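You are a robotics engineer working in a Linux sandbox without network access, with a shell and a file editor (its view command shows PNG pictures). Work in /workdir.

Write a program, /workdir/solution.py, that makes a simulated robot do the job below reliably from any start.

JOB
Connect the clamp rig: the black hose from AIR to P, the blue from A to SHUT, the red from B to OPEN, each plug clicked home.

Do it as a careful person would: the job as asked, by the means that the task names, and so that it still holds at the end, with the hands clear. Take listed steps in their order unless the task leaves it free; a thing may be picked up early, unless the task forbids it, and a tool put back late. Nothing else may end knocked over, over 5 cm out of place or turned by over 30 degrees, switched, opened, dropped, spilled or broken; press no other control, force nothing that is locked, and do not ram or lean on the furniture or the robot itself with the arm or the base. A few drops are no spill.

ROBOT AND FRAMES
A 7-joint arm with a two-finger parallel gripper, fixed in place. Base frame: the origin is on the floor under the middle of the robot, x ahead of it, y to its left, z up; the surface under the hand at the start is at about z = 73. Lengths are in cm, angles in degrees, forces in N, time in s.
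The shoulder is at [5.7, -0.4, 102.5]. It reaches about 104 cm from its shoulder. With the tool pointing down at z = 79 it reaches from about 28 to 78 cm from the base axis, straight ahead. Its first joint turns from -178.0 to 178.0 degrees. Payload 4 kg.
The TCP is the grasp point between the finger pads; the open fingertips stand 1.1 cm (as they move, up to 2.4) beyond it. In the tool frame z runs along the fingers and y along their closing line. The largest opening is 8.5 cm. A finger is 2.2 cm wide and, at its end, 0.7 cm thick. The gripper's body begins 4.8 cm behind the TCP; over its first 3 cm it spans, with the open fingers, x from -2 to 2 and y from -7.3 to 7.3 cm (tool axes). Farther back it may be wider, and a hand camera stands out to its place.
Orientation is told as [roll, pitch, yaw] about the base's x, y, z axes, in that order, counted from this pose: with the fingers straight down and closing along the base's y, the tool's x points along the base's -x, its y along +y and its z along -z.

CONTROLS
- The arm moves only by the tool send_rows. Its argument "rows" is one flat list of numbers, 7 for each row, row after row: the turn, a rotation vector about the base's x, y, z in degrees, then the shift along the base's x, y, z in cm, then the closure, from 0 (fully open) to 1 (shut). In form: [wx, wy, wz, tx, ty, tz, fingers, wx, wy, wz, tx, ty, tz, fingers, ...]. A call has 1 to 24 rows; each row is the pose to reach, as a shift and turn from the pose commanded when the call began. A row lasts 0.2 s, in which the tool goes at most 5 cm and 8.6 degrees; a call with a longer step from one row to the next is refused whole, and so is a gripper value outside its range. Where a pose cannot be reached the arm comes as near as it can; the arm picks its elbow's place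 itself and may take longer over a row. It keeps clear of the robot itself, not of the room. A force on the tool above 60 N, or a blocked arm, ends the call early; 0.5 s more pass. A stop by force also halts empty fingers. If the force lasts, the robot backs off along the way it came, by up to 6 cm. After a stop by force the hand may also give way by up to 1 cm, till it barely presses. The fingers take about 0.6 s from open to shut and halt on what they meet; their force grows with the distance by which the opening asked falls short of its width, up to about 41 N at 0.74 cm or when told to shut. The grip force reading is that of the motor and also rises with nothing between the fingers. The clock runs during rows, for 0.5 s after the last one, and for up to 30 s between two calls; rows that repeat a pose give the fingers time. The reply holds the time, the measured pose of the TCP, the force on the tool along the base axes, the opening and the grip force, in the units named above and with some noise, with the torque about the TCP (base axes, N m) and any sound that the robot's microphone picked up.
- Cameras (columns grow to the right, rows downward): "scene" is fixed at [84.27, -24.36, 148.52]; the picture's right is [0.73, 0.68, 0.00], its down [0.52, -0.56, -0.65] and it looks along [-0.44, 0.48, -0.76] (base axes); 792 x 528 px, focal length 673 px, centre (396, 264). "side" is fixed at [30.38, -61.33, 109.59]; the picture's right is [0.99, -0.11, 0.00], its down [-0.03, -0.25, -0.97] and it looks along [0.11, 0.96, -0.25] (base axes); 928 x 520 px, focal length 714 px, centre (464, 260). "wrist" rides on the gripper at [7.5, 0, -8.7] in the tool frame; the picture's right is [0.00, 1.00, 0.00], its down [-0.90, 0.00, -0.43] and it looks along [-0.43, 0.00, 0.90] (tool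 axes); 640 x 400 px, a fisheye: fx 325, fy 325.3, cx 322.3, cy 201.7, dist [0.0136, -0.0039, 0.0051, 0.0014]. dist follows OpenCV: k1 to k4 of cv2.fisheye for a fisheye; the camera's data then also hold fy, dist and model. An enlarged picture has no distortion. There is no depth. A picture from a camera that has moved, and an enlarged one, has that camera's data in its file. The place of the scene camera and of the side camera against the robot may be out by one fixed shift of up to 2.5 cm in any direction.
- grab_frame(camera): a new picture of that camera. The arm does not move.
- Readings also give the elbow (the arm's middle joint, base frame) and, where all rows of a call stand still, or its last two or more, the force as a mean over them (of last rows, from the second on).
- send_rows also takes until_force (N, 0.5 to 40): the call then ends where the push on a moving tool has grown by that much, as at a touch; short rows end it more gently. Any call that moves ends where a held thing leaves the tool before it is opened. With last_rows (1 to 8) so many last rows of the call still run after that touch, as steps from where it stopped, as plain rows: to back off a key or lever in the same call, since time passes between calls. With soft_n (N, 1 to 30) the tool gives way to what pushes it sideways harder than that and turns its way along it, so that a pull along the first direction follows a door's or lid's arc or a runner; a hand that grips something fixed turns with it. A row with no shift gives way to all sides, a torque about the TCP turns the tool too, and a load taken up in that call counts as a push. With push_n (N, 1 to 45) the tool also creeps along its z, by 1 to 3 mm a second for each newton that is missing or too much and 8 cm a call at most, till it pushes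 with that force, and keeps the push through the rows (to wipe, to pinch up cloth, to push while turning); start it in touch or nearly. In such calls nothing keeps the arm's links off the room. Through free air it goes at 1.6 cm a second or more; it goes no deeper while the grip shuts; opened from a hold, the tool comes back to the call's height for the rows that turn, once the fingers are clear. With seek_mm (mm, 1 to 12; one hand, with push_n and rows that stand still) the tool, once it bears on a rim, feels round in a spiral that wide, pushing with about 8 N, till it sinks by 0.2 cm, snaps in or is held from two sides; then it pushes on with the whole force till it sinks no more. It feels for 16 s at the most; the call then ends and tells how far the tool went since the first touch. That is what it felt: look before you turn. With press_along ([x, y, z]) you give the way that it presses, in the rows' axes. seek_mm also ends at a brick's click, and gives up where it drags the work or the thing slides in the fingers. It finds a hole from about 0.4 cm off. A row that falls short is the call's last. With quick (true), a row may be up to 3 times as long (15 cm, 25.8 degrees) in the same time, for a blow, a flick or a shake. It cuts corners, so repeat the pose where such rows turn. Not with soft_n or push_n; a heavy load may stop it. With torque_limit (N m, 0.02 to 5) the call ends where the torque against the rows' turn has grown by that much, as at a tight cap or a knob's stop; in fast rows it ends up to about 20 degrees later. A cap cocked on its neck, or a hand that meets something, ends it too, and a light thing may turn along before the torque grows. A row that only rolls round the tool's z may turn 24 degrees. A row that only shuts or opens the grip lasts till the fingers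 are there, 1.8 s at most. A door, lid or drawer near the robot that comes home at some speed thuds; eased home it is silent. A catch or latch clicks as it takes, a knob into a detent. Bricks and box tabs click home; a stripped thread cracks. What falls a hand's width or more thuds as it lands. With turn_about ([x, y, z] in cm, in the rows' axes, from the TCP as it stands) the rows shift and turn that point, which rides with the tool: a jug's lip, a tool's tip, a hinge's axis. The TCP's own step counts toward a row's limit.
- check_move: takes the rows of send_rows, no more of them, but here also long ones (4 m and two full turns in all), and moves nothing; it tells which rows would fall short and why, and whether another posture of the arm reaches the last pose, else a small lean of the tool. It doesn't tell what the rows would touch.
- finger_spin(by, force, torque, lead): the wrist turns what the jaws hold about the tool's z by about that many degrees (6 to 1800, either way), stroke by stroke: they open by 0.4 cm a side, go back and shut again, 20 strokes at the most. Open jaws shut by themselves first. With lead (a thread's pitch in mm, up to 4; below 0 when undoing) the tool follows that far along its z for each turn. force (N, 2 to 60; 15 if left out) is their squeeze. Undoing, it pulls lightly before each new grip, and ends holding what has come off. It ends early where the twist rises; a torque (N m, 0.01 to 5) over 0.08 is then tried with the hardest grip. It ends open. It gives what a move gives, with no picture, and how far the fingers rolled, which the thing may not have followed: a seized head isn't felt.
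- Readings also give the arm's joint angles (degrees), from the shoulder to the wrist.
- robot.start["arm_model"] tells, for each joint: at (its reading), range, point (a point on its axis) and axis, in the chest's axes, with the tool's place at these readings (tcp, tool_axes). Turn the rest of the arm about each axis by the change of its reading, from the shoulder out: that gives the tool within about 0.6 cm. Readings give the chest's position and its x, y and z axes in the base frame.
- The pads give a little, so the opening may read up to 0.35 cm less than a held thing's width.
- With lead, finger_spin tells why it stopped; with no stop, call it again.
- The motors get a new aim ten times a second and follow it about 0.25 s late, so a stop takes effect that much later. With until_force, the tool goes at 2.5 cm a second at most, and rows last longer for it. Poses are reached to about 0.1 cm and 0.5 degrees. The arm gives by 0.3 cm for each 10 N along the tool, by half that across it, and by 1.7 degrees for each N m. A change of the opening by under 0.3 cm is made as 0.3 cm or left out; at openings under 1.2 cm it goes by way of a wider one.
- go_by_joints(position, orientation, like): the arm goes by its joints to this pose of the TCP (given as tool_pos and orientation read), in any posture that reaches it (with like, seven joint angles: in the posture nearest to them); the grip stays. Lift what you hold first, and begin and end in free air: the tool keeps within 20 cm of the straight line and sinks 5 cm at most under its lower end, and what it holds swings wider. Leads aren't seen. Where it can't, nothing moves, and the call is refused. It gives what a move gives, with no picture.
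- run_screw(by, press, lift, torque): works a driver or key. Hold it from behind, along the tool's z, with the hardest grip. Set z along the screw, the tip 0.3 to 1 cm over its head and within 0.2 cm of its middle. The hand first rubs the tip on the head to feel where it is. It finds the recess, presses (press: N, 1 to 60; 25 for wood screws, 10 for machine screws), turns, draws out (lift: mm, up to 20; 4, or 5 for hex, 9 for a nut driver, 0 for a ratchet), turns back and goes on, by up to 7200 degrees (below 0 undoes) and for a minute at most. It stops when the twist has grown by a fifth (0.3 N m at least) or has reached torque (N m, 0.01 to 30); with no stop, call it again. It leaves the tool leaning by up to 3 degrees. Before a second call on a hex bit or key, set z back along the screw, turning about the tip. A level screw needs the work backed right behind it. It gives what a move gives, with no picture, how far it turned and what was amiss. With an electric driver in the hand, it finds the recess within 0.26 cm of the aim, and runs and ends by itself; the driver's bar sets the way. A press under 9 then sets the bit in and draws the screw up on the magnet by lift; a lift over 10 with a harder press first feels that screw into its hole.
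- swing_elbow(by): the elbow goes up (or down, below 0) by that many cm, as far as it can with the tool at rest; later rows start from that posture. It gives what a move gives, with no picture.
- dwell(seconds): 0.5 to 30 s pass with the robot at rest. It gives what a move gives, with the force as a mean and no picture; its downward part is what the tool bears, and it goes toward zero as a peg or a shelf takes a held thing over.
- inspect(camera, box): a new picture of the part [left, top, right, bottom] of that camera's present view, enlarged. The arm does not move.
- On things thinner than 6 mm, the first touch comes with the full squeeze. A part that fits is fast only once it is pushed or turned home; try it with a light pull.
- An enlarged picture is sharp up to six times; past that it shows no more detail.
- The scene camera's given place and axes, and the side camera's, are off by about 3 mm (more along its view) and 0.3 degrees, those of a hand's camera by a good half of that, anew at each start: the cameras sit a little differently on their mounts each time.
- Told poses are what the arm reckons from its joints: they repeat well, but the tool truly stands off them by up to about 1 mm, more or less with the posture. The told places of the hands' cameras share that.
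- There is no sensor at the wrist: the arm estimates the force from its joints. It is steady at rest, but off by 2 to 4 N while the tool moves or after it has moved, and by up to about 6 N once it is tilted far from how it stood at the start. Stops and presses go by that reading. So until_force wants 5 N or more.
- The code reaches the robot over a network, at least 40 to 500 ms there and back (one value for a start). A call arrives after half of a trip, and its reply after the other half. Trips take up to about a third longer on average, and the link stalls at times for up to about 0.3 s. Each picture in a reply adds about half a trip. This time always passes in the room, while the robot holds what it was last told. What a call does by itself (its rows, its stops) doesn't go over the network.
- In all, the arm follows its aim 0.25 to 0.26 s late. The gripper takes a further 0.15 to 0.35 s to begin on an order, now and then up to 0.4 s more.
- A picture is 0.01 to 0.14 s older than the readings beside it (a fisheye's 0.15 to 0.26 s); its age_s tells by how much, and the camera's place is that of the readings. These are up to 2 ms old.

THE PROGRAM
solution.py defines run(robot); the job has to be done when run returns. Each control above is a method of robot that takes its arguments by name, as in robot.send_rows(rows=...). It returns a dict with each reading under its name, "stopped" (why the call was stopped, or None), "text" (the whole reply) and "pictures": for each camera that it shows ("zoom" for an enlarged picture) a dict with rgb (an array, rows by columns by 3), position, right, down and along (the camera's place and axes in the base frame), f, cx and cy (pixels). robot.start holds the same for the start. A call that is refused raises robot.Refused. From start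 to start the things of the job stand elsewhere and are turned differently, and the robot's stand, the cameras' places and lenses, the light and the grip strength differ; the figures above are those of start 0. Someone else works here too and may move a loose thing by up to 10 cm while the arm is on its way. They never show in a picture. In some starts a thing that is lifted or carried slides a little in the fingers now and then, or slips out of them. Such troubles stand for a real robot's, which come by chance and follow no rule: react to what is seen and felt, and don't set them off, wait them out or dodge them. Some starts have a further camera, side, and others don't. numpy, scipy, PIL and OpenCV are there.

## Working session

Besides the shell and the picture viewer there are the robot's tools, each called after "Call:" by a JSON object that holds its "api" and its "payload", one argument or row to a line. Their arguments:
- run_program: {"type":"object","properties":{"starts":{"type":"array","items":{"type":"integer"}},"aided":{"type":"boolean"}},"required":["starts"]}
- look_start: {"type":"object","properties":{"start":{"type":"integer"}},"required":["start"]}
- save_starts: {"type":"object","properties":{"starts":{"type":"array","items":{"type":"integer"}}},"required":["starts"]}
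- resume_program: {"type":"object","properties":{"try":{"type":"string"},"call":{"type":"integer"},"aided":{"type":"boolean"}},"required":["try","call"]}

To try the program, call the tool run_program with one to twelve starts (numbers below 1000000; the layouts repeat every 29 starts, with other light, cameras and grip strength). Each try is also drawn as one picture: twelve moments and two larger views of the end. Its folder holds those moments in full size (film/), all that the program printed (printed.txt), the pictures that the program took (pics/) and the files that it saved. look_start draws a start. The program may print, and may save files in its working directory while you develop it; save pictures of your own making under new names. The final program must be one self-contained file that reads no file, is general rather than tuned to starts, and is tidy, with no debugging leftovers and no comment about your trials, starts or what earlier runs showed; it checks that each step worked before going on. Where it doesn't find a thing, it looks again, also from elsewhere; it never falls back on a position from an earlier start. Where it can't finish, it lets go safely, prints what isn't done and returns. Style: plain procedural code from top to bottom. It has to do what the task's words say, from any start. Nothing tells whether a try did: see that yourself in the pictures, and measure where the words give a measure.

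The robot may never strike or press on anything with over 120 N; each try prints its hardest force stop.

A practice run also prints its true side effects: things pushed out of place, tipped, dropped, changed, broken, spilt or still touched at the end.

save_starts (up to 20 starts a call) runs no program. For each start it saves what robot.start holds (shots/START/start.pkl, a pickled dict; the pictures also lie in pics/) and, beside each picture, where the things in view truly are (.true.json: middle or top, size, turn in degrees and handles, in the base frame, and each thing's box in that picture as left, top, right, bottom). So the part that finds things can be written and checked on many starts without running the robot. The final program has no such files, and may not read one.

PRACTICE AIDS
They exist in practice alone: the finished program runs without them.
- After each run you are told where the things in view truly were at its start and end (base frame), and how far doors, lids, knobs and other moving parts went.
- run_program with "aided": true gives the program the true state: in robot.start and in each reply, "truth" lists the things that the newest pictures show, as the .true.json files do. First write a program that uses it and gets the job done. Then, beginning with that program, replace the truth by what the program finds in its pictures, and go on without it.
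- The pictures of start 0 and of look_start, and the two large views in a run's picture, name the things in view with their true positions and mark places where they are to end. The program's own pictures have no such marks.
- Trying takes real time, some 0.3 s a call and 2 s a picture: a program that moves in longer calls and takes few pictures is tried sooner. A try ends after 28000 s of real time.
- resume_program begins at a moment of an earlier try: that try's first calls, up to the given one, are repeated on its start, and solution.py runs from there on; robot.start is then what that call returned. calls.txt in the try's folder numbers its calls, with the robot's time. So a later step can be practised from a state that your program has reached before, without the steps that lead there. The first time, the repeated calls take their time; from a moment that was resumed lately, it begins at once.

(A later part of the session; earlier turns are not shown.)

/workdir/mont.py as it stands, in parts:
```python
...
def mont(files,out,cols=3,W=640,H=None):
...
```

```bash
cd /workdir && cat src/b_vision.py
```

```text
# ---------------------------------------------------------------- pictures

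def view_of(picture, distance):
    """A picture with its camera and its colour maps, for things at about this distance."""
    u, _, vt = np.linalg.svd(np.array([picture[k] for k in ("right", "down", "along")], float))
    scale = picture["f"] / distance
    view = {"eye": np.array(picture["position"], float), "axes": u @ vt, "scale": scale,
            "focal": np.array([picture["f"], picture.get("fy", picture["f"])]),
            "centre": np.array([picture["cx"], picture["cy"]]),
            "dist": picture["dist"] if picture.get("model") == "fisheye" else None}
    rgb = picture["rgb"].astype(np.float32)
    log = np.log(blur(rgb, 0.7) + 8)
    r, g, b = cv2.split(log)
    red = ramp(r - g, 0.45, 0.8) * ramp(g - b, 0.75, 0.5)
    blue = ramp(b - r, 0.3, 0.7) * ramp(b - g, 0.0, 0.12)
    brass = ramp(g - b, 0.22, 0.5) * ramp(r - g, -0.05, 0.08) * (1 - red)
    dark = np.float32(np.percentile(log[::4, ::4].max(2), 65)) - log.max(2)
    shadow = ramp(g - (r + b) / 2, 0.04, 0.14) * ramp(dark, 1.6, 1.1)
    black = ramp(dark, 0.1, 1.2) ** 0.8 * (1 - 0.8 * shadow) * (1 - red) * (1 - blue) * (1 - brass)
    view.update(red=red, blue=blue, black=black, brass=brass, rgb=rgb)
    return view


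def blur(image, sigma):
    return cv2.GaussianBlur(image, (0, 0), max(sigma, 0.3))


def project(view, points):
    q = (points - view["eye"]) @ view["axes"].T
    if view["dist"] is None:
        gain = 1 / np.maximum(q[..., 2], 1e-3)
    else:
        radius = np.hypot(q[..., 0], q[..., 1]) + 1e-9
        theta = np.arctan2(radius, q[..., 2])
        gain = theta * np.polyval([*view["dist"][::-1], 1], theta ** 2) / radius
    return view["centre"] + view["focal"] * q[..., :2] * gain[..., None]


def sample(view, image, points, outside=0.0):
    """The image's values where the points show."""
    pixels = project(view, points).astype(np.float32).reshape(-1, 2)
    count = len(pixels)
    pixels = np.vstack([pixels, np.zeros((-count % 1024, 2), np.float32)]).reshape(-1, 1024, 2)
    values = cv2.remap(image, pixels.clip(-9, 9999), None, cv2.INTER_LINEAR, borderValue=(outside,) * 3)
    return values.reshape(-1, *image.shape[2:])[:count].reshape(*points.shape[:-1], *image.shape[2:])


def facing(view, centres, axes):
    """For turned parts: their frames, as rows (axis, towards the camera, sideways)."""
    sight = view["eye"] - centres
    near = unit(sight - dot(sight, axes) * axes)
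    return np.stack([axes, near, np.cross(axes, near)], -2)


def edge_model(faces, rings, sides, spacing):
    """The edges of a turned part as rows of (place, near, near if seen from beyond, side, on a circle)."""
    rows = []
    for place, radius, inner, way in faces + [(*ring, ring[1], 1) for ring in rings]:
        count = int(3 * radius / spacing) + 2
        for side in radius * np.sin(np.radians(np.linspace(-68, 68, count))):
            rim = np.sqrt(radius ** 2 - side ** 2)
            in_sight = np.sqrt(inner ** 2 - side ** 2) if abs(side) < inner else -rim
            rows.append((place, *(rim, in_sight)[::way], side, 1))
    for start, end, radius in sides:
        for place in np.arange(start + spacing / 2, end, spacing):
            rows += [(place, 0, 0, radius, 0), (place, 0, 0, -radius, 0)]
    return np.array(rows, float)


PLUG_EDGES = edge_model(PLUG_FACES, PLUG_RINGS, PLUG_SIDES + [BODY_SIDE], 0.2)
HELD_EDGES = edge_model(PLUG_FACES, PLUG_RINGS, PLUG_SIDES, 0.1) * [1.005, 1.005, 1.005, 1.005, 1]
SEATED_EDGES = edge_model(PLUG_FACES[1:], PLUG_RINGS[3:], PLUG_SIDES[2:] + [BODY_SIDE], 0.15)
SOCKET_EDGES = edge_model(SOCKET_FACES, SOCKET_RINGS, SOCKET_SIDES, 0.2)


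def edge_points(view, model, centres, axes):
    """The points and tangents of a turned part's edges, for each of its poses."""
    place, near, near_beyond, side, circle = model.T
    near = np.where(dot(view["eye"] - centres, axes) > place, near_beyond, near)
    frames = facing(view, centres, axes)
    points = np.stack(np.broadcast_arrays(place, near, side), -1) @ frames
    tangents = np.stack(np.broadcast_arrays(1 - circle, -side * circle, near * circle), -1) @ frames
    return centres[..., None, :] + points, tangents


def edge_score(view, model, centres, axes, gap):
    """Mean contrast across the edges of a turned part, for each of its poses."""
    if gap not in view:
        view[gap] = blur(view["rgb"], 0.7 * gap * view["scale"])
    points, tangents = edge_points(view, model, centres, axes)
    normals = gap * unit(np.cross(tangents, points - view["eye"]))
    step = sample(view, view[gap], points + normals, np.nan) - sample(view, view[gap], points - normals, np.nan)
    contrast = np.nan_to_num(np.linalg.norm(step, axis=-1))
    return 0.4 * np.log1p(contrast / 20).mean(-1)


def plug_template():
    """Rows of (along, near, side, weight of the hose's colour, weight of brass)."""
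    patches = [((-1.1, -0.4, 0.4, 1.1), (-0.45, 0, 0.45), 0.7, 1.0, 0.0),
               ((-1.0, 0.0, 1.0), (-1.0, 1.0), 0.0, -0.7, 0.0),
               ((-1.55, -1.8), (-0.25, 0, 0.25), 0.45, -0.3, 0.7),
               ((-1.75,), (-0.85, 0.85), 0.0, -0.2, -0.3),
               ((-2.4, -3.0), (0,), 0.3, 0.3, -0.2),
               ((-2.7,), (-0.75, 0.75), 0.0, -0.2, 0.0),
               ((1.9, 2.3), (0,), 0.3, -0.3, 0.0)]
    return np.array([(place, np.sqrt(max(radius ** 2 - side ** 2, 0)), side,
                      colour / len(places) / len(sides), brass / len(places) / len(sides))
                     for places, sides, radius, colour, brass in patches
                     for place in places for side in sides])


PLUG_TEMPLATE = plug_template()


def colour_score(views, colour, centres, axes):
    """How much the colours look like a plug (0 to 2), for each pose."""
    total = 0
    for view in views:
        if (colour, "pair") not in view:
            view[colour, "pair"] = blur(np.dstack([view[colour], view["brass"]]), 0.08 * view["scale"])
        spots = centres[..., None, :] + PLUG_TEMPLATE[:, :3] @ facing(view, centres, axes)
        total = total + np.sum(sample(view, view[colour, "pair"], spots) * PLUG_TEMPLATE[:, 3:], (-1, -2))
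    return total / len(views)


def plug_score(views, colour, centres, axes, model=PLUG_EDGES):
    """How much colours and edges together look like a plug, for each pose."""
    edges = np.mean([edge_score(view, model, centres, axes, 0.05) for view in views], 0)
    return colour_score(views, colour, centres, axes) + 6 * edges


def right_colour(views, colour, plug):
    """1 where the plug's body has this colour, down to 0 where it has not."""
    spots = np.array([(place, np.sqrt(BODY_SIDE[2] ** 2 - side ** 2), side)
                      for place in np.linspace(-1.1, 1.1, 5) for side in np.linspace(-0.5, 0.5, 11)])
    seen = [sample(view, view[colour], plug[0] + spots @ facing(view, *plug)) for view in views]
    return ramp(np.mean(seen), 0.2, 0.42)


def fit_plug(views, colour, plug):
    """The pose near this one that fits best, first by colours and then by edges too, and its score."""
    for score, shift, tilt in ((colour_score, 0.25, 0.12), (plug_score, 0.1, 0.05)):
        first, second = across(plug[1])

        def poses(x):
            return plug[0] + x[..., :3], unit(plug[1] + x[..., 3:4] * first + x[..., 4:5] * second)

        best, mark = maximise(lambda x: score(views, colour, *poses(x)), [shift] * 3 + [tilt] * 2, 9, 160)
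        plug = poses(best)
    return plug, mark * right_colour(views, colour, plug)


def refit_plug(view, colour, plug):
    """The plug moved and turned, across the line of sight only, to where a near view shows it, and its score."""
    sight = unit(plug[0] - view["eye"])
    sideways = unit(np.cross(sight, plug[1]))

    def poses(x):
        return (plug[0] + x[..., :1] * sideways + x[..., 1:2] * np.cross(sight, sideways),
                unit(plug[1] + x[..., 2:] * sideways))

    steps = np.arange(-1.0, 1.01, 0.08)
    tries = lattice(steps, steps, np.arange(-0.24, 0.25, 0.08)).reshape(-1, 3)
    start = tries[plug_score([view], colour, *poses(tries)).argmax()]
    shift, mark = maximise(lambda x: plug_score([view], colour, *poses(start + x)), [0.05] * 3, 5, 80)
    return poses(start + shift), mark * right_colour([view], colour, poses(start + shift))


def fit_seated(views, colour, plug):
    """How far from this place the views show a plug that stands in a socket, and its score."""
    def score(shifts):
        return plug_score(views, colour, plug[0] + shifts, plug[1] + 0 * shifts, SEATED_EDGES)

    steps = np.arange(-0.5, 0.51, 0.1)
    shifts = lattice(steps, steps, np.arange(-0.5, 1.3, 0.1)).reshape(-1, 3)
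    start = shifts[score(shifts).argmax()]
    shift, mark = maximise(lambda x: score(start + x), [0.05, 0.05, 0.08], 6, 100)
    return start + shift, mark * right_colour(views, colour, (plug[0] + start + shift, plug[1]))


def part_votes(views, colour, points):
    """How well the views agree that a plug's body, and that a brass ferrule, is at each of the points."""
    votes = 0
    for view in views:
        if (colour, "parts") not in view:
            scale = view["scale"]
            body = blur(view[colour], 0.3 * scale) - 0.7 * blur(view[colour], 1.6 * scale)
            ferrule = blur(view["brass"], 0.25 * scale) - 0.8 * blur(view["brass"], 0.8 * scale)
            view[colour, "parts"] = np.dstack([ramp(body, 0.25, 0.55), np.sqrt(ramp(ferrule, 0, 0.2))])
        votes = votes + sample(view, view[colour, "parts"], points)
    return np.moveaxis(votes, -1, 0)


def keep_to_table(view, colour, rig):
    """Clear the view's map of this colour wherever nothing near looks like the table round the rig."""
    table = np.nanmedian(sample(view, view["rgb"], rig[:3] + 19 * heading(BEARINGS), np.nan), 0)
    rgb = blur(view["rgb"], 1.5)
    alike = (angle_between(rgb, table) < 4.5) & (rgb.sum(-1) > 0.5 * table.sum())
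    view[colour] *= ramp(blur(alike.astype(np.float32), 2 * view["scale"]), 0.1, 0.3)


def guess_plugs(views, colour, middle, reach, height):
    """Rough plugs within reach of middle and up to this height over the table, the likeliest first."""
    steps = np.arange(-reach, reach + 0.1, 0.4)
    grid = lattice(middle[0] + steps, middle[1] + steps, TABLE_Z + np.arange(0.6, height, 0.4))
    bodies, ferrules = part_votes(views, colour, grid)
    votes = bodies * ndimage.maximum_filter(ferrules, 11)
    peaks = votes > 0.7 * ndimage.maximum_filter(votes, 5)
    centres, order = grid[peaks][np.argsort(-votes[peaks])[:3000]], np.arange(200)
    slope = 0.45 - 1.45 * (order + 0.5) / len(order)
    axes = heading(137.5 * order) * np.sqrt(1 - slope ** 2)[:, None] + slope[:, None] * UP
    if not len(centres):
        return []
    votes = (part_votes(views, colour, centres[:, None] + PLUG_FERRULE * axes)[1]
             + part_votes(views, colour, centres[:, None] + 0.7 * axes)[0])
    centres, axes, guesses = centres.repeat(10, 0), axes[np.argsort(-votes)[:, :10].ravel()], []
    marks = colour_score(views, colour, centres, axes)
    for _ in range(40):
        centre, axis = centres[marks.argmax()], axes[marks.argmax()]
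        guesses.append((centre, axis))
        unlike = np.linalg.norm(centres - centre, axis=1) + 1.3 * np.linalg.norm(axes - axis, axis=1)
        marks[unlike < 1 + reach / 20] = -np.inf
    return guesses


def find_plugs(views, colour, middle, reach, known):
    """The plugs of this colour, other than the known ones, that the views agree on within reach of middle."""
    guesses = [plug for plug in guess_plugs(views, colour, middle, reach, 13) if is_apart(plug, known)]
    plugs = []
    for plug, mark in sorted((fit_plug(views, colour, plug) for plug in guesses[:12]), key=lambda fit: -fit[1]):
        if mark > PLUG_MARK and is_apart(plug, known + plugs):
            plugs.append(plug)
    return plugs[:2 - len(known)]


def is_apart(plug, others):
    """Whether the plug overlaps none of the others."""
    places = np.linspace(PLUG_REAR, PLUG_FRONT, 9)[:, None]
    points = (plug[0] + places * plug[1])[:, None]
    return all(np.linalg.norm(points - (centre + places * axis), axis=-1).min() > 1.0 for centre, axis in others)


def socket_spots(view):
    """A map that is high on brass patches of a socket's size."""
    if "spots" not in view:
        view["spots"] = blur(view["brass"], 0.5 * view["scale"]) - blur(view["brass"], 1.6 * view["scale"])
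    return view["spots"]


def rig_score(views, rigs):
    """How well all six sockets fall on brass, for each row of rig poses."""
    tops = rig_sockets(rigs) - 1.5 * UP
    found = np.mean([sample(view, socket_spots(view), tops) for view in views], 0)
    return np.sqrt(found.clip(0, 1)).mean(-1)


def rig_sockets(rigs):
    axes = Rotation.from_euler("z", rigs[:, 3:], degrees=True).as_matrix()
    return rigs[:, None, :3] + np.array(list(SOCKETS.values())) @ axes.transpose(0, 2, 1)


def search_rig(views, middle, reach):
    """The rig's rough pose within reach of middle, from the pattern of its sockets, and its score."""
    steps = np.arange(-reach - 12, reach + 12, 0.4)
    grid = lattice(middle[0] + steps, middle[1] + steps, [TABLE_Z + 5.0])[:, :, 0]
    found = np.mean([sample(view, socket_spots(view), grid) for view in views], 0)
    found = np.sqrt(blur(found, 1.0).clip(0, 0.3))
    guesses = []
    for yaw in range(0, 360, 3):
        cells = np.rint(on_rig(np.array([0, 0, 0, yaw]), list(SOCKETS.values()))[:, :2] / 0.4).astype(int)
        total = sum(np.roll(found, -cell, (0, 1)) for cell in cells)
        place = grid.reshape(-1, 3)[total.argmax()]
        guesses.append((total.max(), np.array([place[0], place[1], TABLE_Z, yaw])))
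    rig = max(guesses, key=lambda guess: guess[0])[1]
    shift, mark = maximise(lambda x: rig_score(views, rig + x), [0.3, 0.3, 0.3, 2.0])
    return rig + shift, mark


def fit_rig(views, rig):
    """The rig's pose near this one that fits the edges of its sockets best."""
    for gap, spread in ((0.12, 0.2), (0.04, 0.05)):
        def score(x):
            tops = rig_sockets(rig + x)
            return sum(edge_score(view, SOCKET_EDGES, tops, UP + 0 * tops, gap).mean(-1) for view in views)

        rig = rig + maximise(score, [spread, spread, spread, 5 * spread], 7, 120)[0]
    return rig


def fit_socket(views, expected):
    """The top of the socket that the views show near the expected place, and its score."""
    def doubt(tops):
        return (tops - expected) ** 2 @ [0.4, 0.4, 0.9]

    def score(tops, gap):
        return np.mean([edge_score(view, SOCKET_EDGES, tops, UP + 0 * tops, gap) for view in views], 0) - doubt(tops)

    steps = np.arange(-0.6, 0.61, 0.08)
    tops = expected + lattice(steps, steps, steps[2:-2]).reshape(-1, 3)
    top = tops[score(tops, 0.06).argmax()]
    for gap in (0.04, 0.02):
        shift, mark = maximise(lambda x: score(top + x, gap), [2 * gap] * 3, 7, 120)
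        top = top + shift
    return top, mark + doubt(top)


def fit_held(view, colour, expected):
    """The plug between the pads and its score; expected and the answer are in the tool's frame."""
    position, axes = view["tool"]
    rear = expected[0] - PLUG_FRONT * expected[1]
    sight = unit(rear - (view["eye"] - position) @ axes)
    shifts = np.array([np.cross([0, 1.0, 0], sight), sight, [0, 1.0, 0]])
    pitch = np.arctan2(expected[1][0], expected[1][2])

    def poses(x):
        """Rows of (across the view, along the view, sideways, pitch, swing) about the body's rear face."""
        angles = pitch + np.radians(x[..., 3])
        axis = unit(np.stack([np.sin(angles), np.radians(x[..., 4]), np.cos(angles)], -1))
        return rear * [1, 0, 1] + x[..., :3] @ shifts + PLUG_FRONT * axis, axis

    def score(x, gap):
        centre, axis = poses(x)
        plug = position + centre @ axes.T, axis @ axes.T
        return colour_score([view], colour, *plug) + 12 * edge_score(view, HELD_EDGES, *plug, gap)

    fits = []
    for tilt in (0, -10, 10, -22, 22, -38, 38):
        tries = lattice(np.arange(-2, 2, 0.06), np.arange(-1.6, 1.7, 0.4), [-0.12, 0, 0.12], [tilt], [0]).reshape(-1, 5)
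        start = tries[np.argmax(score(tries, 0.06) - 0.2 * np.linalg.norm(tries[:, :2], axis=1))]
        for gap, rounds in ((0.04, 6), (0.022, 4)):
            shift, mark = maximise(lambda x: score(start + x, gap), gap * np.array([1, 5, 1.5, 100, 40]), rounds, 120)
            start = start + shift
        fits.append((mark - abs(start[3]) / 100, start))
    start = max(fits, key=lambda fit: fit[0])[1]
    shift, mark = maximise(lambda x: score(start + x, 0.022), [0.02, 0.08, 0.02, 3, 0.6], 14, 200)
    centre, axis = poses(start + shift)
    return (centre, axis), mark * right_colour([view], colour, (position + axes @ centre, axes @ axis))


def find_wall(views, place, away):
    """The straight edge beyond this place, roughly towards away, where the table meets something darker.

    It is given as (outward normal, distance along it), or None where there is no such edge.
    """
    normals = heading(away + np.arange(-70, 71, 2.0))
    outs, alongs = np.arange(3, 60, 1.0), np.arange(-45, 46, 1.5)
    points = at_height(place, TABLE_Z) + (outs[:, None, None, None] * normals[:, None]
                                          + alongs[:, None] * np.cross(UP, normals)[:, None])
    marks = 0
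    for view in views:
        light = sample(view, np.log(blur(view["rgb"][..., 1], 2.0) + 8), points, np.nan)
        drops = np.minimum(light[:-6] - light[4:-2], light[2:-4] - light[6:])
        marks = marks + np.nan_to_num(drops).clip(-0.3, 0.3).mean(-1)
    distances = normals @ place + outs[3:-3, None]
    marks[distances < normals @ SHOULDER + 27] = 0
    out, direction = np.unravel_index(marks.argmax(), marks.shape)
    return (normals[direction], distances[out, direction]) if marks.max() > WALL_MARK else None
```

```bash
cd /workdir && cp -r src src_032 && cat build.sh && ./build.sh final && awk 'length>120{print FILENAME": "FNR}' solution.py; python3 -m pyflakes solution.py 2>&1 | head; grep -n "open(\|pickle\|truth\|_log" solution.py; python3 - <<'E'
import ast,re
s=open('/workdir/solution.py').read(); t=ast.parse(s)
names=[n.name for n in t.body if isinstance(n,ast.FunctionDef)]
for n in t.body:
    if isinstance(n,ast.Assign):
        for x in ast.walk(n.targets[0]):
            if isinstance(x,ast.Name): names.append(x.id)
print([n for n in names if len(re.findall(r'\b'+n+r'\b',s))<2])
print(len(re.findall(r'\n\n\n\n',s)))
E
```

```text
#!/bin/bash
cd /workdir
python3 - "$1" <<'P'
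import glob,sys,ast
s='\n\n\n'.join(open(f).read().strip('\n') for f in sorted(glob.glob('src/[a-y]_*.py')))+'\n'
open('final.py','w').write(s)
if sys.argv[1]!='final': s+=open('src/z_dev.py').read()
ast.parse(s); open('solution.py','w').write(s); print(len(s.splitlines()),'lines')
P
1316 lines
python3.13: No module named pyflakes
['run']
0
```

Call:
{"api": "run_program", "payload": {
  "starts": [400,401,402,403,404,405,406,407,408,409,410,411]
}}

```text
start 400: the program ran to its end; ended at 867 s after 416 calls; force stops 0; side effects: none; picture: runs/033_start400/film.png
truly, at the start (base frame, cm): black hose middle [36.3, 8.4, 73.5]; black plug middle [46.1, 12.7, 73.9], turned -65.0 degrees; black plug middle [46.9, 8.5, 73.7], turned -78.0 degrees; blue hose middle [55.6, 19.3, 74.1]; blue plug middle [45.4, 15.6, 73.9], turned 113.0 degrees; blue plug middle [45.3, 20.1, 73.8], turned 104.0 degrees; red hose middle [50.2, 23.1, 73.7]; red plug middle [39.6, 24.0, 73.8], turned 81.0 degrees; red plug middle [40.7, 28.0, 73.7], turned 74.0 degrees; clamp rig middle [55.1, -13.7, 76.6], turned -74.0 degrees
truly, at the end (base frame, cm): black hose middle [49.5, -8.2, 90.2]; black plug middle [49.6, -12.5, 80.1], turned -10.0 degrees; black plug middle [51.6, -4.4, 80.1], turned -51.0 degrees; blue hose middle [56.3, -12.4, 90.3]; blue plug middle [51.0, -17.1, 80.1], turned 133.0 degrees; blue plug middle [59.0, -8.4, 80.7], turned 2.0 degrees; red hose middle [56.9, -18.3, 89.9]; red plug middle [52.3, -21.7, 80.1], turned 106.0 degrees; red plug middle [61.6, -17.0, 80.7], turned -51.0 degrees; clamp rig middle [55.1, -13.7, 76.6], turned -74.0 degrees
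All six plugs are clicked home.

start 401: the program ran to its end; ended at 941 s after 427 calls; force stops 0; side effects: none; picture: runs/033_start401/film.png
truly, at the start (base frame, cm): black hose middle [45.6, 32.7, 73.9]; black plug middle [56.1, 34.0, 73.9], turned -82.0 degrees; black plug middle [55.9, 30.1, 73.7], turned -93.0 degrees; blue hose middle [55.7, 37.8, 73.9]; blue plug middle [45.3, 36.2, 73.8], turned 99.0 degrees; blue plug middle [45.2, 40.2, 73.7], turned 90.0 degrees; red hose middle [56.5, 42.8, 73.6]; red plug middle [45.9, 44.4, 73.7], turned 67.0 degrees; red plug middle [47.3, 48.1, 73.7], turned 69.0 degrees
truly, at the end (base frame, cm): black hose middle [49.5, 6.5, 90.2]; black plug middle [49.9, 10.5, 80.1], turned 147.0 degrees; black plug middle [47.4, 2.6, 80.1], turned 133.0 degrees; blue hose middle [51.6, 6.5, 84.6]; blue plug middle [57.1, 5.8, 80.7], turned -153.0 degrees; blue plug middle [48.3, -2.2, 80.1], turned 99.0 degrees; red hose middle [54.1, -3.2, 89.6]; red plug middle [58.9, -3.0, 80.7], turned 64.0 degrees; red plug middle [49.3, -6.8, 80.1], turned -81.0 degrees; clamp rig middle [52.8, 0.9, 76.6], turned -78.0 degrees
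All six plugs are clicked home.

start 402: the program ran to its end; ended at 566 s after 306 calls; force stops 0; side effects: none; picture: runs/033_start402/film.png
truly, at the start (base frame, cm): black hose middle [43.0, 13.9, 73.5]; black plug middle [51.9, 19.8, 73.9], turned -56.0 degrees; black plug middle [53.5, 15.9, 73.7], turned -67.0 degrees; blue hose middle [55.7, 23.2, 73.5]; blue plug middle [45.3, 20.5, 73.9], turned 105.0 degrees; blue plug middle [45.2, 24.9, 73.7], turned 92.0 degrees; red hose middle [51.0, 29.8, 73.5]; red plug middle [40.4, 27.8, 73.9], turned 102.0 degrees; red plug middle [40.6, 32.1, 73.7], turned 90.0 degrees; clamp rig middle [56.5, -9.6, 76.6], turned -82.0 degrees
truly, at the end (base frame, cm): black hose middle [51.8, -3.8, 90.4]; black plug middle [51.2, -7.7, 80.1], turned 30.0 degrees; black plug middle [54.3, 0.1, 80.1], turned -36.0 degrees; blue hose middle [56.3, -6.7, 89.2]; blue plug middle [51.9, -12.4, 80.1], turned 138.0 degrees; blue plug middle [61.1, -4.9, 80.7], turned -29.0 degrees; red hose middle [57.3, -15.1, 89.6]; red plug middle [52.6, -17.1, 80.1], turned 128.0 degrees; red plug middle [62.4, -13.9, 80.6], turned -163.0 degrees; clamp rig middle [56.5, -9.6, 76.6], turned -82.0 degrees
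All six plugs are clicked home.

start 403: the program ran to its end; ended at 606 s after 304 calls; force stops 0; side effects: none; picture: runs/033_start403/film.png
truly, at the start (base frame, cm): black hose middle [32.3, 22.1, 73.6]; black plug middle [42.5, 25.2, 73.9], turned -75.0 degrees; black plug middle [42.8, 21.2, 73.7], turned -83.0 degrees; blue hose middle [45.7, 28.7, 73.6]; blue plug middle [35.3, 25.8, 73.9], turned 105.0 degrees; blue plug middle [35.2, 30.1, 73.7], turned 95.0 degrees; red hose middle [45.8, 35.1, 73.6]; red plug middle [35.1, 33.5, 73.9], turned 98.0 degrees; red plug middle [35.5, 37.7, 73.7], turned 88.0 degrees
truly, at the end (base frame, cm): black hose middle [42.3, -1.5, 90.2]; black plug middle [40.1, -5.7, 80.1], turned -37.0 degrees; black plug middle [45.5, 0.8, 80.1], turned -66.0 degrees; blue hose middle [45.4, -6.7, 89.5]; blue plug middle [39.4, -10.4, 80.1], turned 131.0 degrees; blue plug middle [50.4, -6.1, 80.7], turned -76.0 degrees; red hose middle [44.7, -14.2, 89.9]; red plug middle [38.5, -15.2, 80.1], turned 128.0 degrees; red plug middle [48.9, -15.0, 80.6], turned -103.0 degrees; clamp rig middle [44.6, -9.2, 76.6], turned -100.0 degrees
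All six plugs are clicked home.

start 404: the program ran to its end; ended at 675 s after 308 calls; force stops 0; side effects: none; picture: runs/033_start404/film.png
truly, at the start (base frame, cm): black hose middle [46.6, 16.5, 73.6]; black plug middle [57.2, 18.5, 73.9], turned -79.0 degrees; black plug middle [56.8, 14.1, 73.7], turned -91.0 degrees; blue hose middle [55.7, 23.6, 73.6]; blue plug middle [45.3, 20.8, 73.9], turned 104.0 degrees; blue plug middle [45.2, 25.0, 73.7], turned 94.0 degrees; red hose middle [56.6, 30.7, 73.6]; red plug middle [46.1, 28.0, 73.9], turned 105.0 degrees; red plug middle [46.1, 32.3, 73.8], turned 93.0 degrees; clamp rig middle [57.4, -6.8, 76.6], turned -97.0 degrees
truly, at the end (base frame, cm): black hose middle [55.7, -1.4, 90.1]; black plug middle [57.9, 3.3, 80.1], turned 76.0 degrees; black plug middle [52.8, -3.4, 80.1], turned 147.0 degrees; blue hose middle [57.9, -4.2, 89.4]; blue plug middle [52.2, -8.2, 80.1], turned 123.0 degrees; blue plug middle [63.1, -3.5, 80.7], turned -48.0 degrees; red hose middle [56.9, -12.9, 89.7]; red plug middle [51.6, -12.9, 80.1], turned 130.0 degrees; red plug middle [61.9, -12.4, 80.7], turned -180.0 degrees; clamp rig middle [57.4, -6.8, 76.6], turned -97.0 degrees
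All six plugs are clicked home.

start 405: the program ran to its end; ended at 739 s after 339 calls; force stops 0; side effects: none; picture: runs/033_start405/film.png
truly, at the start (base frame, cm): black hose middle [19.3, -24.8, 73.5]; black plug middle [23.7, -34.5, 73.9], turned -154.0 degrees; black plug middle [19.4, -35.4, 73.7], turned -167.0 degrees; blue hose middle [33.0, -40.8, 73.5]; blue plug middle [30.6, -30.3, 73.9], turned 14.0 degrees; blue plug middle [34.8, -30.3, 73.7], turned 2.0 degrees; red hose middle [42.9, -40.7, 73.5]; red plug middle [38.6, -30.9, 73.9], turned 25.0 degrees; red plug middle [42.9, -30.0, 73.7], turned 12.0 degrees
truly, at the end (base frame, cm): black hose middle [5.5, -40.6, 90.0]; black plug middle [10.2, -41.6, 80.1], turned 12.0 degrees; black plug middle [2.4, -38.6, 80.1], turned 38.0 degrees; blue hose middle [3.2, -43.5, 89.3]; blue plug middle [-2.4, -39.4, 80.1], turned 59.0 degrees; blue plug middle [5.3, -48.5, 80.7], turned -139.0 degrees; red hose middle [-3.9, -45.6, 89.7]; red plug middle [-7.1, -40.2, 80.1], turned 47.0 degrees; red plug middle [-3.6, -49.9, 80.7], turned -142.0 degrees; clamp rig middle [0.5, -44.0, 76.6], turned -171.0 degrees
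All six plugs are clicked home.

start 406: the program ran to its end; ended at 571 s after 305 calls; force stops 0; side effects: none; picture: runs/033_start406/film.png
truly, at the start (base frame, cm): black hose middle [39.2, 22.1, 73.5]; black plug middle [49.9, 23.2, 73.9], turned -83.0 degrees; black plug middle [49.4, 18.9, 73.7], turned -95.0 degrees; blue hose middle [50.7, 28.1, 73.5]; blue plug middle [40.3, 25.8, 73.9], turned 102.0 degrees; blue plug middle [40.2, 29.9, 73.7], turned 92.0 degrees; red hose middle [48.0, 38.9, 73.5]; red plug middle [38.8, 33.4, 73.9], turned 122.0 degrees; red plug middle [37.4, 37.5, 73.7], turned 110.0 degrees
truly, at the end (base frame, cm): black hose middle [50.5, 4.4, 89.7]; black plug middle [53.2, 8.3, 80.1], turned 19.0 degrees; black plug middle [47.1, 2.5, 80.1], turned 78.0 degrees; blue hose middle [51.8, 0.7, 89.5]; blue plug middle [45.8, -2.1, 80.1], turned 128.0 degrees; blue plug middle [57.3, 0.8, 80.7], turned -95.0 degrees; red hose middle [49.7, -6.9, 89.8]; red plug middle [44.4, -6.7, 80.1], turned 136.0 degrees; red plug middle [54.7, -7.8, 80.7], turned -179.0 degrees; clamp rig middle [51.2, -1.5, 76.6], turned -106.0 degrees
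All six plugs are clicked home.

start 407: the program ran to its end; ended at 567 s after 308 calls; force stops 0; side effects: none; picture: runs/033_start407/film.png
truly, at the start (base frame, cm): black hose middle [42.2, 30.7, 73.5]; black plug middle [43.8, 41.2, 73.9], turned -8.0 degrees; black plug middle [47.9, 39.6, 73.7], turned -20.0 degrees; blue hose middle [40.8, 45.2, 73.5]; blue plug middle [35.2, 36.0, 73.9], turned 149.0 degrees; blue plug middle [32.1, 39.0, 73.7], turned 137.0 degrees; red hose middle [34.3, 51.3, 73.5]; red plug middle [29.8, 41.6, 73.9], turned 156.0 degrees; red plug middle [26.4, 44.2, 73.7], turned 144.0 degrees; clamp rig middle [63.4, 17.7, 76.6], turned -68.0 degrees
truly, at the end (base frame, cm): black hose middle [59.5, 20.3, 89.5]; black plug middle [58.8, 26.6, 80.1], turned 128.0 degrees; black plug middle [57.7, 18.3, 80.1], turned 173.0 degrees; blue hose middle [62.5, 20.0, 89.2]; blue plug middle [59.6, 13.9, 80.1], turned 147.0 degrees; blue plug middle [66.6, 23.4, 80.7], turned -146.0 degrees; red hose middle [65.8, 12.5, 89.7]; red plug middle [61.4, 9.5, 80.1], turned 158.0 degrees; red plug middle [70.1, 15.0, 80.7], turned -138.0 degrees; clamp rig middle [63.4, 17.7, 76.6], turned -68.0 degrees
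All six plugs are clicked home.

start 408: the program ran to its end; ended at 598 s after 338 calls; force stops 0; side effects: none; picture: runs/033_start408/film.png
truly, at the start (base frame, cm): black hose middle [32.8, -22.0, 73.5]; black plug middle [34.4, -32.6, 73.9], turned -172.0 degrees; black plug middle [30.2, -32.3, 73.7], turned 177.0 degrees; blue hose middle [38.2, -40.8, 73.5]; blue plug middle [35.7, -30.3, 73.9], turned 13.0 degrees; blue plug middle [39.8, -30.3, 73.7], turned 3.0 degrees; red hose middle [49.1, -37.4, 73.5]; red plug middle [43.3, -28.3, 73.9], turned 33.0 degrees; red plug middle [47.4, -26.9, 73.7], turned 21.0 degrees; clamp rig middle [4.2, -42.6, 76.6], turned 164.0 degrees
truly, at the end (base frame, cm): black hose middle [11.3, -41.2, 90.1]; black plug middle [8.1, -38.6, 80.1], turned -135.0 degrees; black plug middle [14.0, -44.5, 80.1], turned 134.0 degrees; blue hose middle [6.7, -43.3, 89.5]; blue plug middle [3.5, -37.3, 80.1], turned 48.0 degrees; blue plug middle [6.6, -48.7, 80.7], turned -171.0 degrees; red hose middle [-1.2, -41.4, 89.8]; red plug middle [-1.1, -36.0, 80.1], turned 47.0 degrees; red plug middle [-2.1, -46.3, 80.7], turned 100.0 degrees; clamp rig middle [4.2, -42.6, 76.6], turned 164.0 degrees
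All six plugs are clicked home.

start 409: the program ran to its end; ended at 670 s after 305 calls; force stops 0; side effects: none; picture: runs/033_start409/film.png
truly, at the start (base frame, cm): black hose middle [29.6, 21.7, 73.5]; black plug middle [40.1, 23.7, 73.9], turned -78.0 degrees; black plug middle [40.0, 19.4, 73.7], turned -90.0 degrees; blue hose middle [45.7, 28.1, 73.5]; blue plug middle [35.3, 25.6, 73.9], turned 104.0 degrees; blue plug middle [35.2, 29.9, 73.7], turned 92.0 degrees; red hose middle [45.5, 34.5, 73.6]; red plug middle [34.9, 32.9, 73.9], turned 100.0 degrees; red plug middle [35.1, 37.1, 73.7], turned 88.0 degrees; clamp rig middle [45.5, -1.9, 76.6], turned -61.0 degrees
truly, at the end (base frame, cm): black hose middle [40.5, 1.9, 90.2]; black plug middle [40.0, 6.4, 80.1], turned 149.0 degrees; black plug middle [39.8, -2.0, 80.1], turned 152.0 degrees; blue hose middle [44.2, 0.7, 89.2]; blue plug middle [42.2, -6.2, 80.1], turned 158.0 degrees; blue plug middle [48.1, 4.1, 80.7], turned -13.0 degrees; red hose middle [48.2, -5.3, 89.5]; red plug middle [44.5, -10.4, 80.1], turned 150.0 degrees; red plug middle [52.5, -3.8, 80.7], turned -46.0 degrees; clamp rig middle [45.5, -1.9, 76.6], turned -61.0 degrees
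All six plugs are clicked home.

start 410: the program ran to its end; ended at 767 s after 374 calls; force stops 0; side effects: none; picture: runs/033_start410/film.png
truly, at the start (base frame, cm): black hose middle [30.9, 33.2, 73.6]; black plug middle [41.6, 34.5, 73.9], turned -83.0 degrees; black plug middle [40.9, 30.1, 73.7], turned -95.0 degrees; blue hose middle [45.7, 38.6, 73.6]; blue plug middle [35.3, 36.0, 73.9], turned 102.0 degrees; blue plug middle [35.2, 40.0, 73.7], turned 94.0 degrees; red hose middle [39.7, 46.1, 73.5]; red plug middle [29.4, 42.9, 73.9], turned 108.0 degrees; red plug middle [29.1, 47.1, 73.7], turned 96.0 degrees; clamp rig middle [44.5, 1.6, 76.6], turned -80.0 degrees
truly, at the end (base frame, cm): black hose middle [39.9, 8.2, 90.2]; black plug middle [39.2, 3.5, 80.1], turned -23.0 degrees; black plug middle [42.0, 11.3, 80.1], turned -48.0 degrees; blue hose middle [44.3, 4.2, 89.3]; blue plug middle [40.0, -1.3, 80.1], turned 132.0 degrees; blue plug middle [49.0, 6.4, 80.7], turned -64.0 degrees; red hose middle [45.9, -3.4, 89.6]; red plug middle [40.8, -6.0, 80.1], turned 126.0 degrees; red plug middle [50.5, -2.4, 80.7], turned -117.0 degrees; clamp rig middle [44.5, 1.6, 76.6], turned -80.0 degrees
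truly, parts that move: brown mailer left front ear turns from 90 (shut) to 0 (open) degrees: -0 at the start, -0 to -0 on the way, -0 at the end; brown mailer left outer wall turns from 90 (shut) to 0 (open) degrees: 0 at the start, 0 to 0 on the way, 0 at the end; brown mailer front wall turns from 90 (shut) to 0 (open) degrees: 0 at the start, 0 to 0 on the way, 0 at the end
All six plugs are clicked home.

start 411: the program ran to its end; ended at 628 s after 334 calls; force stops 0; side effects: none; picture: runs/033_start411/film.png
truly, at the start (base frame, cm): black hose middle [36.6, 26.4, 73.5]; black plug middle [41.9, 35.7, 73.9], turned -28.0 degrees; black plug middle [45.1, 32.8, 73.7], turned -41.0 degrees; blue hose middle [40.8, 45.1, 73.5]; blue plug middle [35.2, 36.0, 73.9], turned 149.0 degrees; blue plug middle [32.1, 38.9, 73.7], turned 137.0 degrees; red hose middle [32.7, 50.1, 73.5]; red plug middle [28.5, 40.2, 73.9], turned 158.0 degrees; red plug middle [25.0, 42.7, 73.7], turned 146.0 degrees; clamp rig middle [63.2, 17.9, 76.6], turned -65.0 degrees
truly, at the end (base frame, cm): black hose middle [58.7, 21.9, 90.1]; black plug middle [58.4, 26.7, 80.1], turned 128.0 degrees; black plug middle [57.5, 18.3, 80.1], turned 152.0 degrees; blue hose middle [62.4, 20.5, 89.4]; blue plug middle [59.6, 14.0, 80.1], turned 150.0 degrees; blue plug middle [66.3, 23.7, 80.7], turned -14.0 degrees; red hose middle [65.7, 12.9, 89.7]; red plug middle [61.6, 9.6, 80.1], turned 158.0 degrees; red plug middle [70.0, 15.5, 80.7], turned -135.0 degrees; clamp rig middle [63.2, 17.9, 76.6], turned -65.0 degrees
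All six plugs are clicked home.
```

View /workdir/runs/033_start401/film.png

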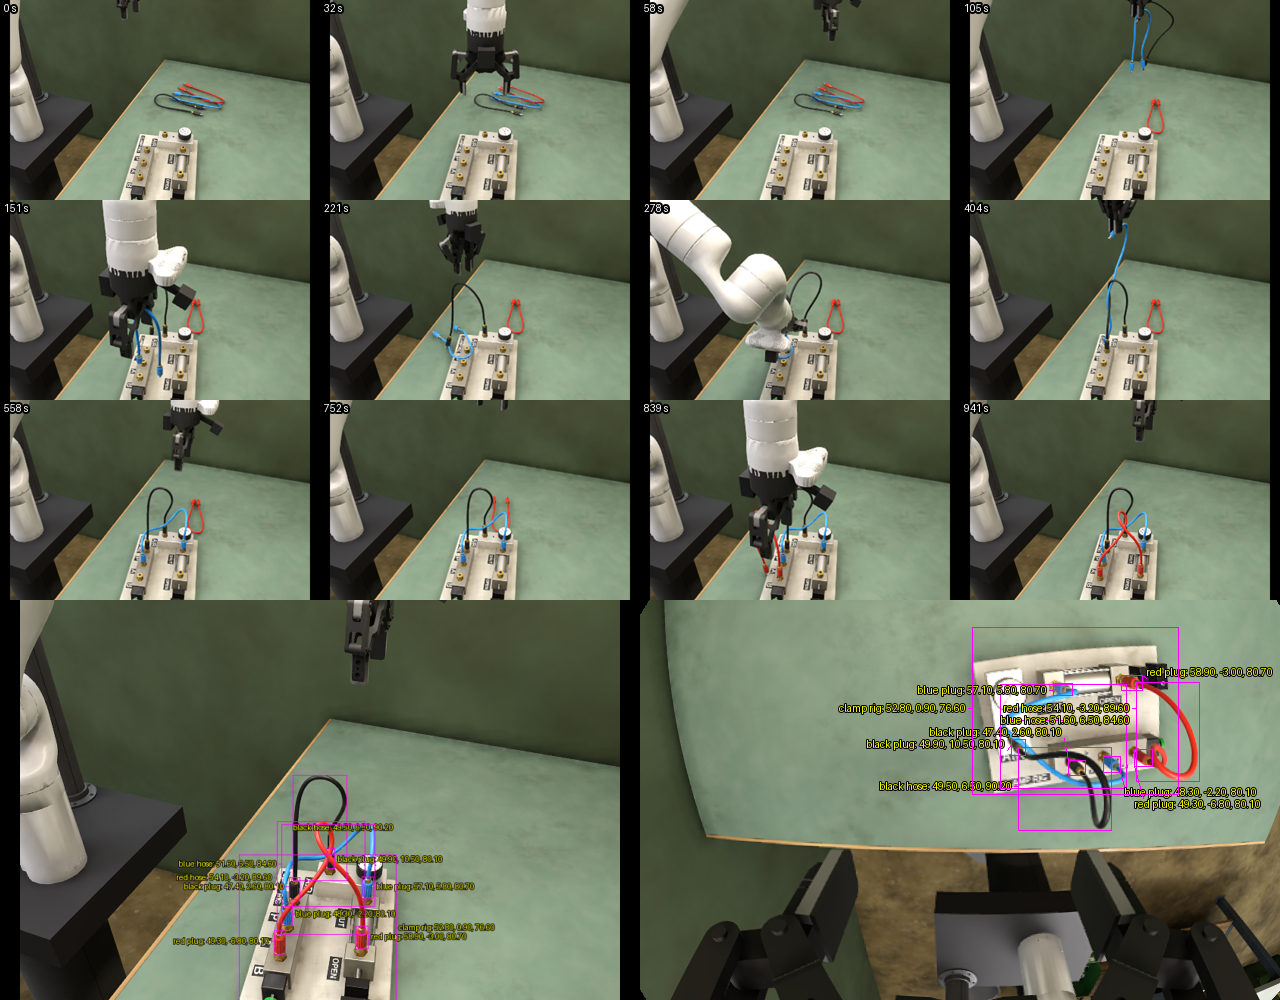

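```bash
cd /workdir; head -5 runs/033_start401/calls.txt | cut -c1-300; for s in 400 401 405 408 410 411; do echo "## $s"; grep -n -i "left the tool\|thud\|pop\|stopped\|out of reach\|refus" runs/033_start$s/calls.txt | cut -c1-220; done; ls runs/033_start401 runs/033_start401/film
```

```text
1 0.3 s grab_frame
2 8.7 s go_by_joints
3 10.2 s send_rows
4 10.7 s inspect
5 13.4 s send_rows
## 400
## 401
## 405
## 408
## 410
## 411
runs/033_start401:
calls.txt
film
film.png
pics
printed.txt
solution.py

runs/033_start401/film:
00_0s.png
01_32s.png
02_58s.png
03_105s.png
04_151s.png
05_221s.png
06_278s.png
07_404s.png
08_558s.png
09_752s.png
10_839s.png
11_941s.png
```

```bash
cd /workdir && ls runs/033_start401/pics | head -40; sed -n 25,60p runs/033_start401/calls.txt | tr '\n' ';'; cat mont.py
```

```text
000_scene.json
000_scene.png
000_side.json
000_side.png
000_wrist.json
000_wrist.png
001_scene.json
001_scene.png
005_zoom.json
005_zoom.png
007_zoom.json
007_zoom.png
010_zoom.json
010_zoom.png
013_zoom.json
013_zoom.png
016_zoom.json
016_zoom.png
019_zoom.json
019_zoom.png
023_wrist.json
023_wrist.png
025_wrist.json
025_wrist.png
028_wrist.json
028_wrist.png
032_zoom.json
032_zoom.png
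034_zoom.json
034_zoom.png
037_zoom.json
037_zoom.png
047_zoom.json
047_zoom.png
060_zoom.json
060_zoom.png
062_zoom.json
062_zoom.png
065_zoom.json
065_zoom.png
25 54.9 s send_rows;26 55.4 s inspect;27 57.7 s send_rows;28 58.2 s inspect;29 70.9 s go_by_joints;30 71.4 s check_move;31 78.1 s go_by_joints;32 78.5 s check_move;33 80.7 s send_rows;34 83.9 s send_rows;35 84.5 s inspect;36 88.0 s send_rows;37 90.6 s send_rows;38 93.5 s send_rows;39 95.4 s send_rows;40 98.5 s send_rows;41 105.3 s go_by_joints;42 108.0 s send_rows;43 111.0 s send_rows;44 111.5 s inspect;45 114.2 s send_rows;46 114.6 s inspect;47 117.4 s send_rows;48 117.9 s inspect;49 118.7 s inspect;50 121.4 s send_rows;51 123.5 s send_rows;52 124.6 s send_rows;53 125.8 s send_rows;54 127.0 s send_rows;55 128.2 s send_rows;56 129.6 s send_rows;57 131.0 s send_rows;58 133.0 s send_rows;59 134.7 s send_rows;60 137.0 s send_rows;import sys,cv2,numpy as np,glob
def mont(files,out,cols=3,W=640,H=None):
    ims=[]
    for f in files:
        im=cv2.imread(f) if isinstance(f,str) else f
        s=W/im.shape[1]
        if H: s=min(s,H/im.shape[0])
        im=cv2.resize(im,(int(im.shape[1]*s),int(im.shape[0]*s)),interpolation=cv2.INTER_AREA)
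        im=np.pad(im,((0,0),(0,W-im.shape[1]),(0,0)))
        if isinstance(f,str): cv2.putText(im,f.split('/')[-1][:-4],(5,18),0,0.55,(0,255,255),1)
        ims.append(im)
    rows=[]
    for i in range(0,len(ims),cols):
        r=ims[i:i+cols];h=max(x.shape[0] for x in r)
        r=[np.pad(x,((0,h-x.shape[0]),(0,0),(0,0))) for x in r]+[np.zeros((h,W,3),np.uint8)]*(cols-len(r))
        rows.append(np.hstack(r))
    cv2.imwrite(out,np.vstack(rows))
if __name__=='__main__':
    run=glob.glob(f'runs/{sys.argv[1]}*')[0]; cols=int(sys.argv[2]); W=int(sys.argv[3])
    fs=[]
    for n in sys.argv[4:]: fs+=sorted(glob.glob(f'{run}/pics/{int(n):03d}_*.png'))
    mont(fs,'tmp/a.png',cols,W,int(W*0.8))
```

```bash
cd /workdir && python3 -c "
from mont import *
r='runs/033_start401/'
mont([r+'pics/034_zoom.png',r+'pics/047_zoom.png',r+'pics/060_zoom.png',r+'film/03_105s.png',r+'film/04_151s.png',r+'film/11_941s.png'],'tmp/a.png',3,600,480)"
```

```text
(no output)
```

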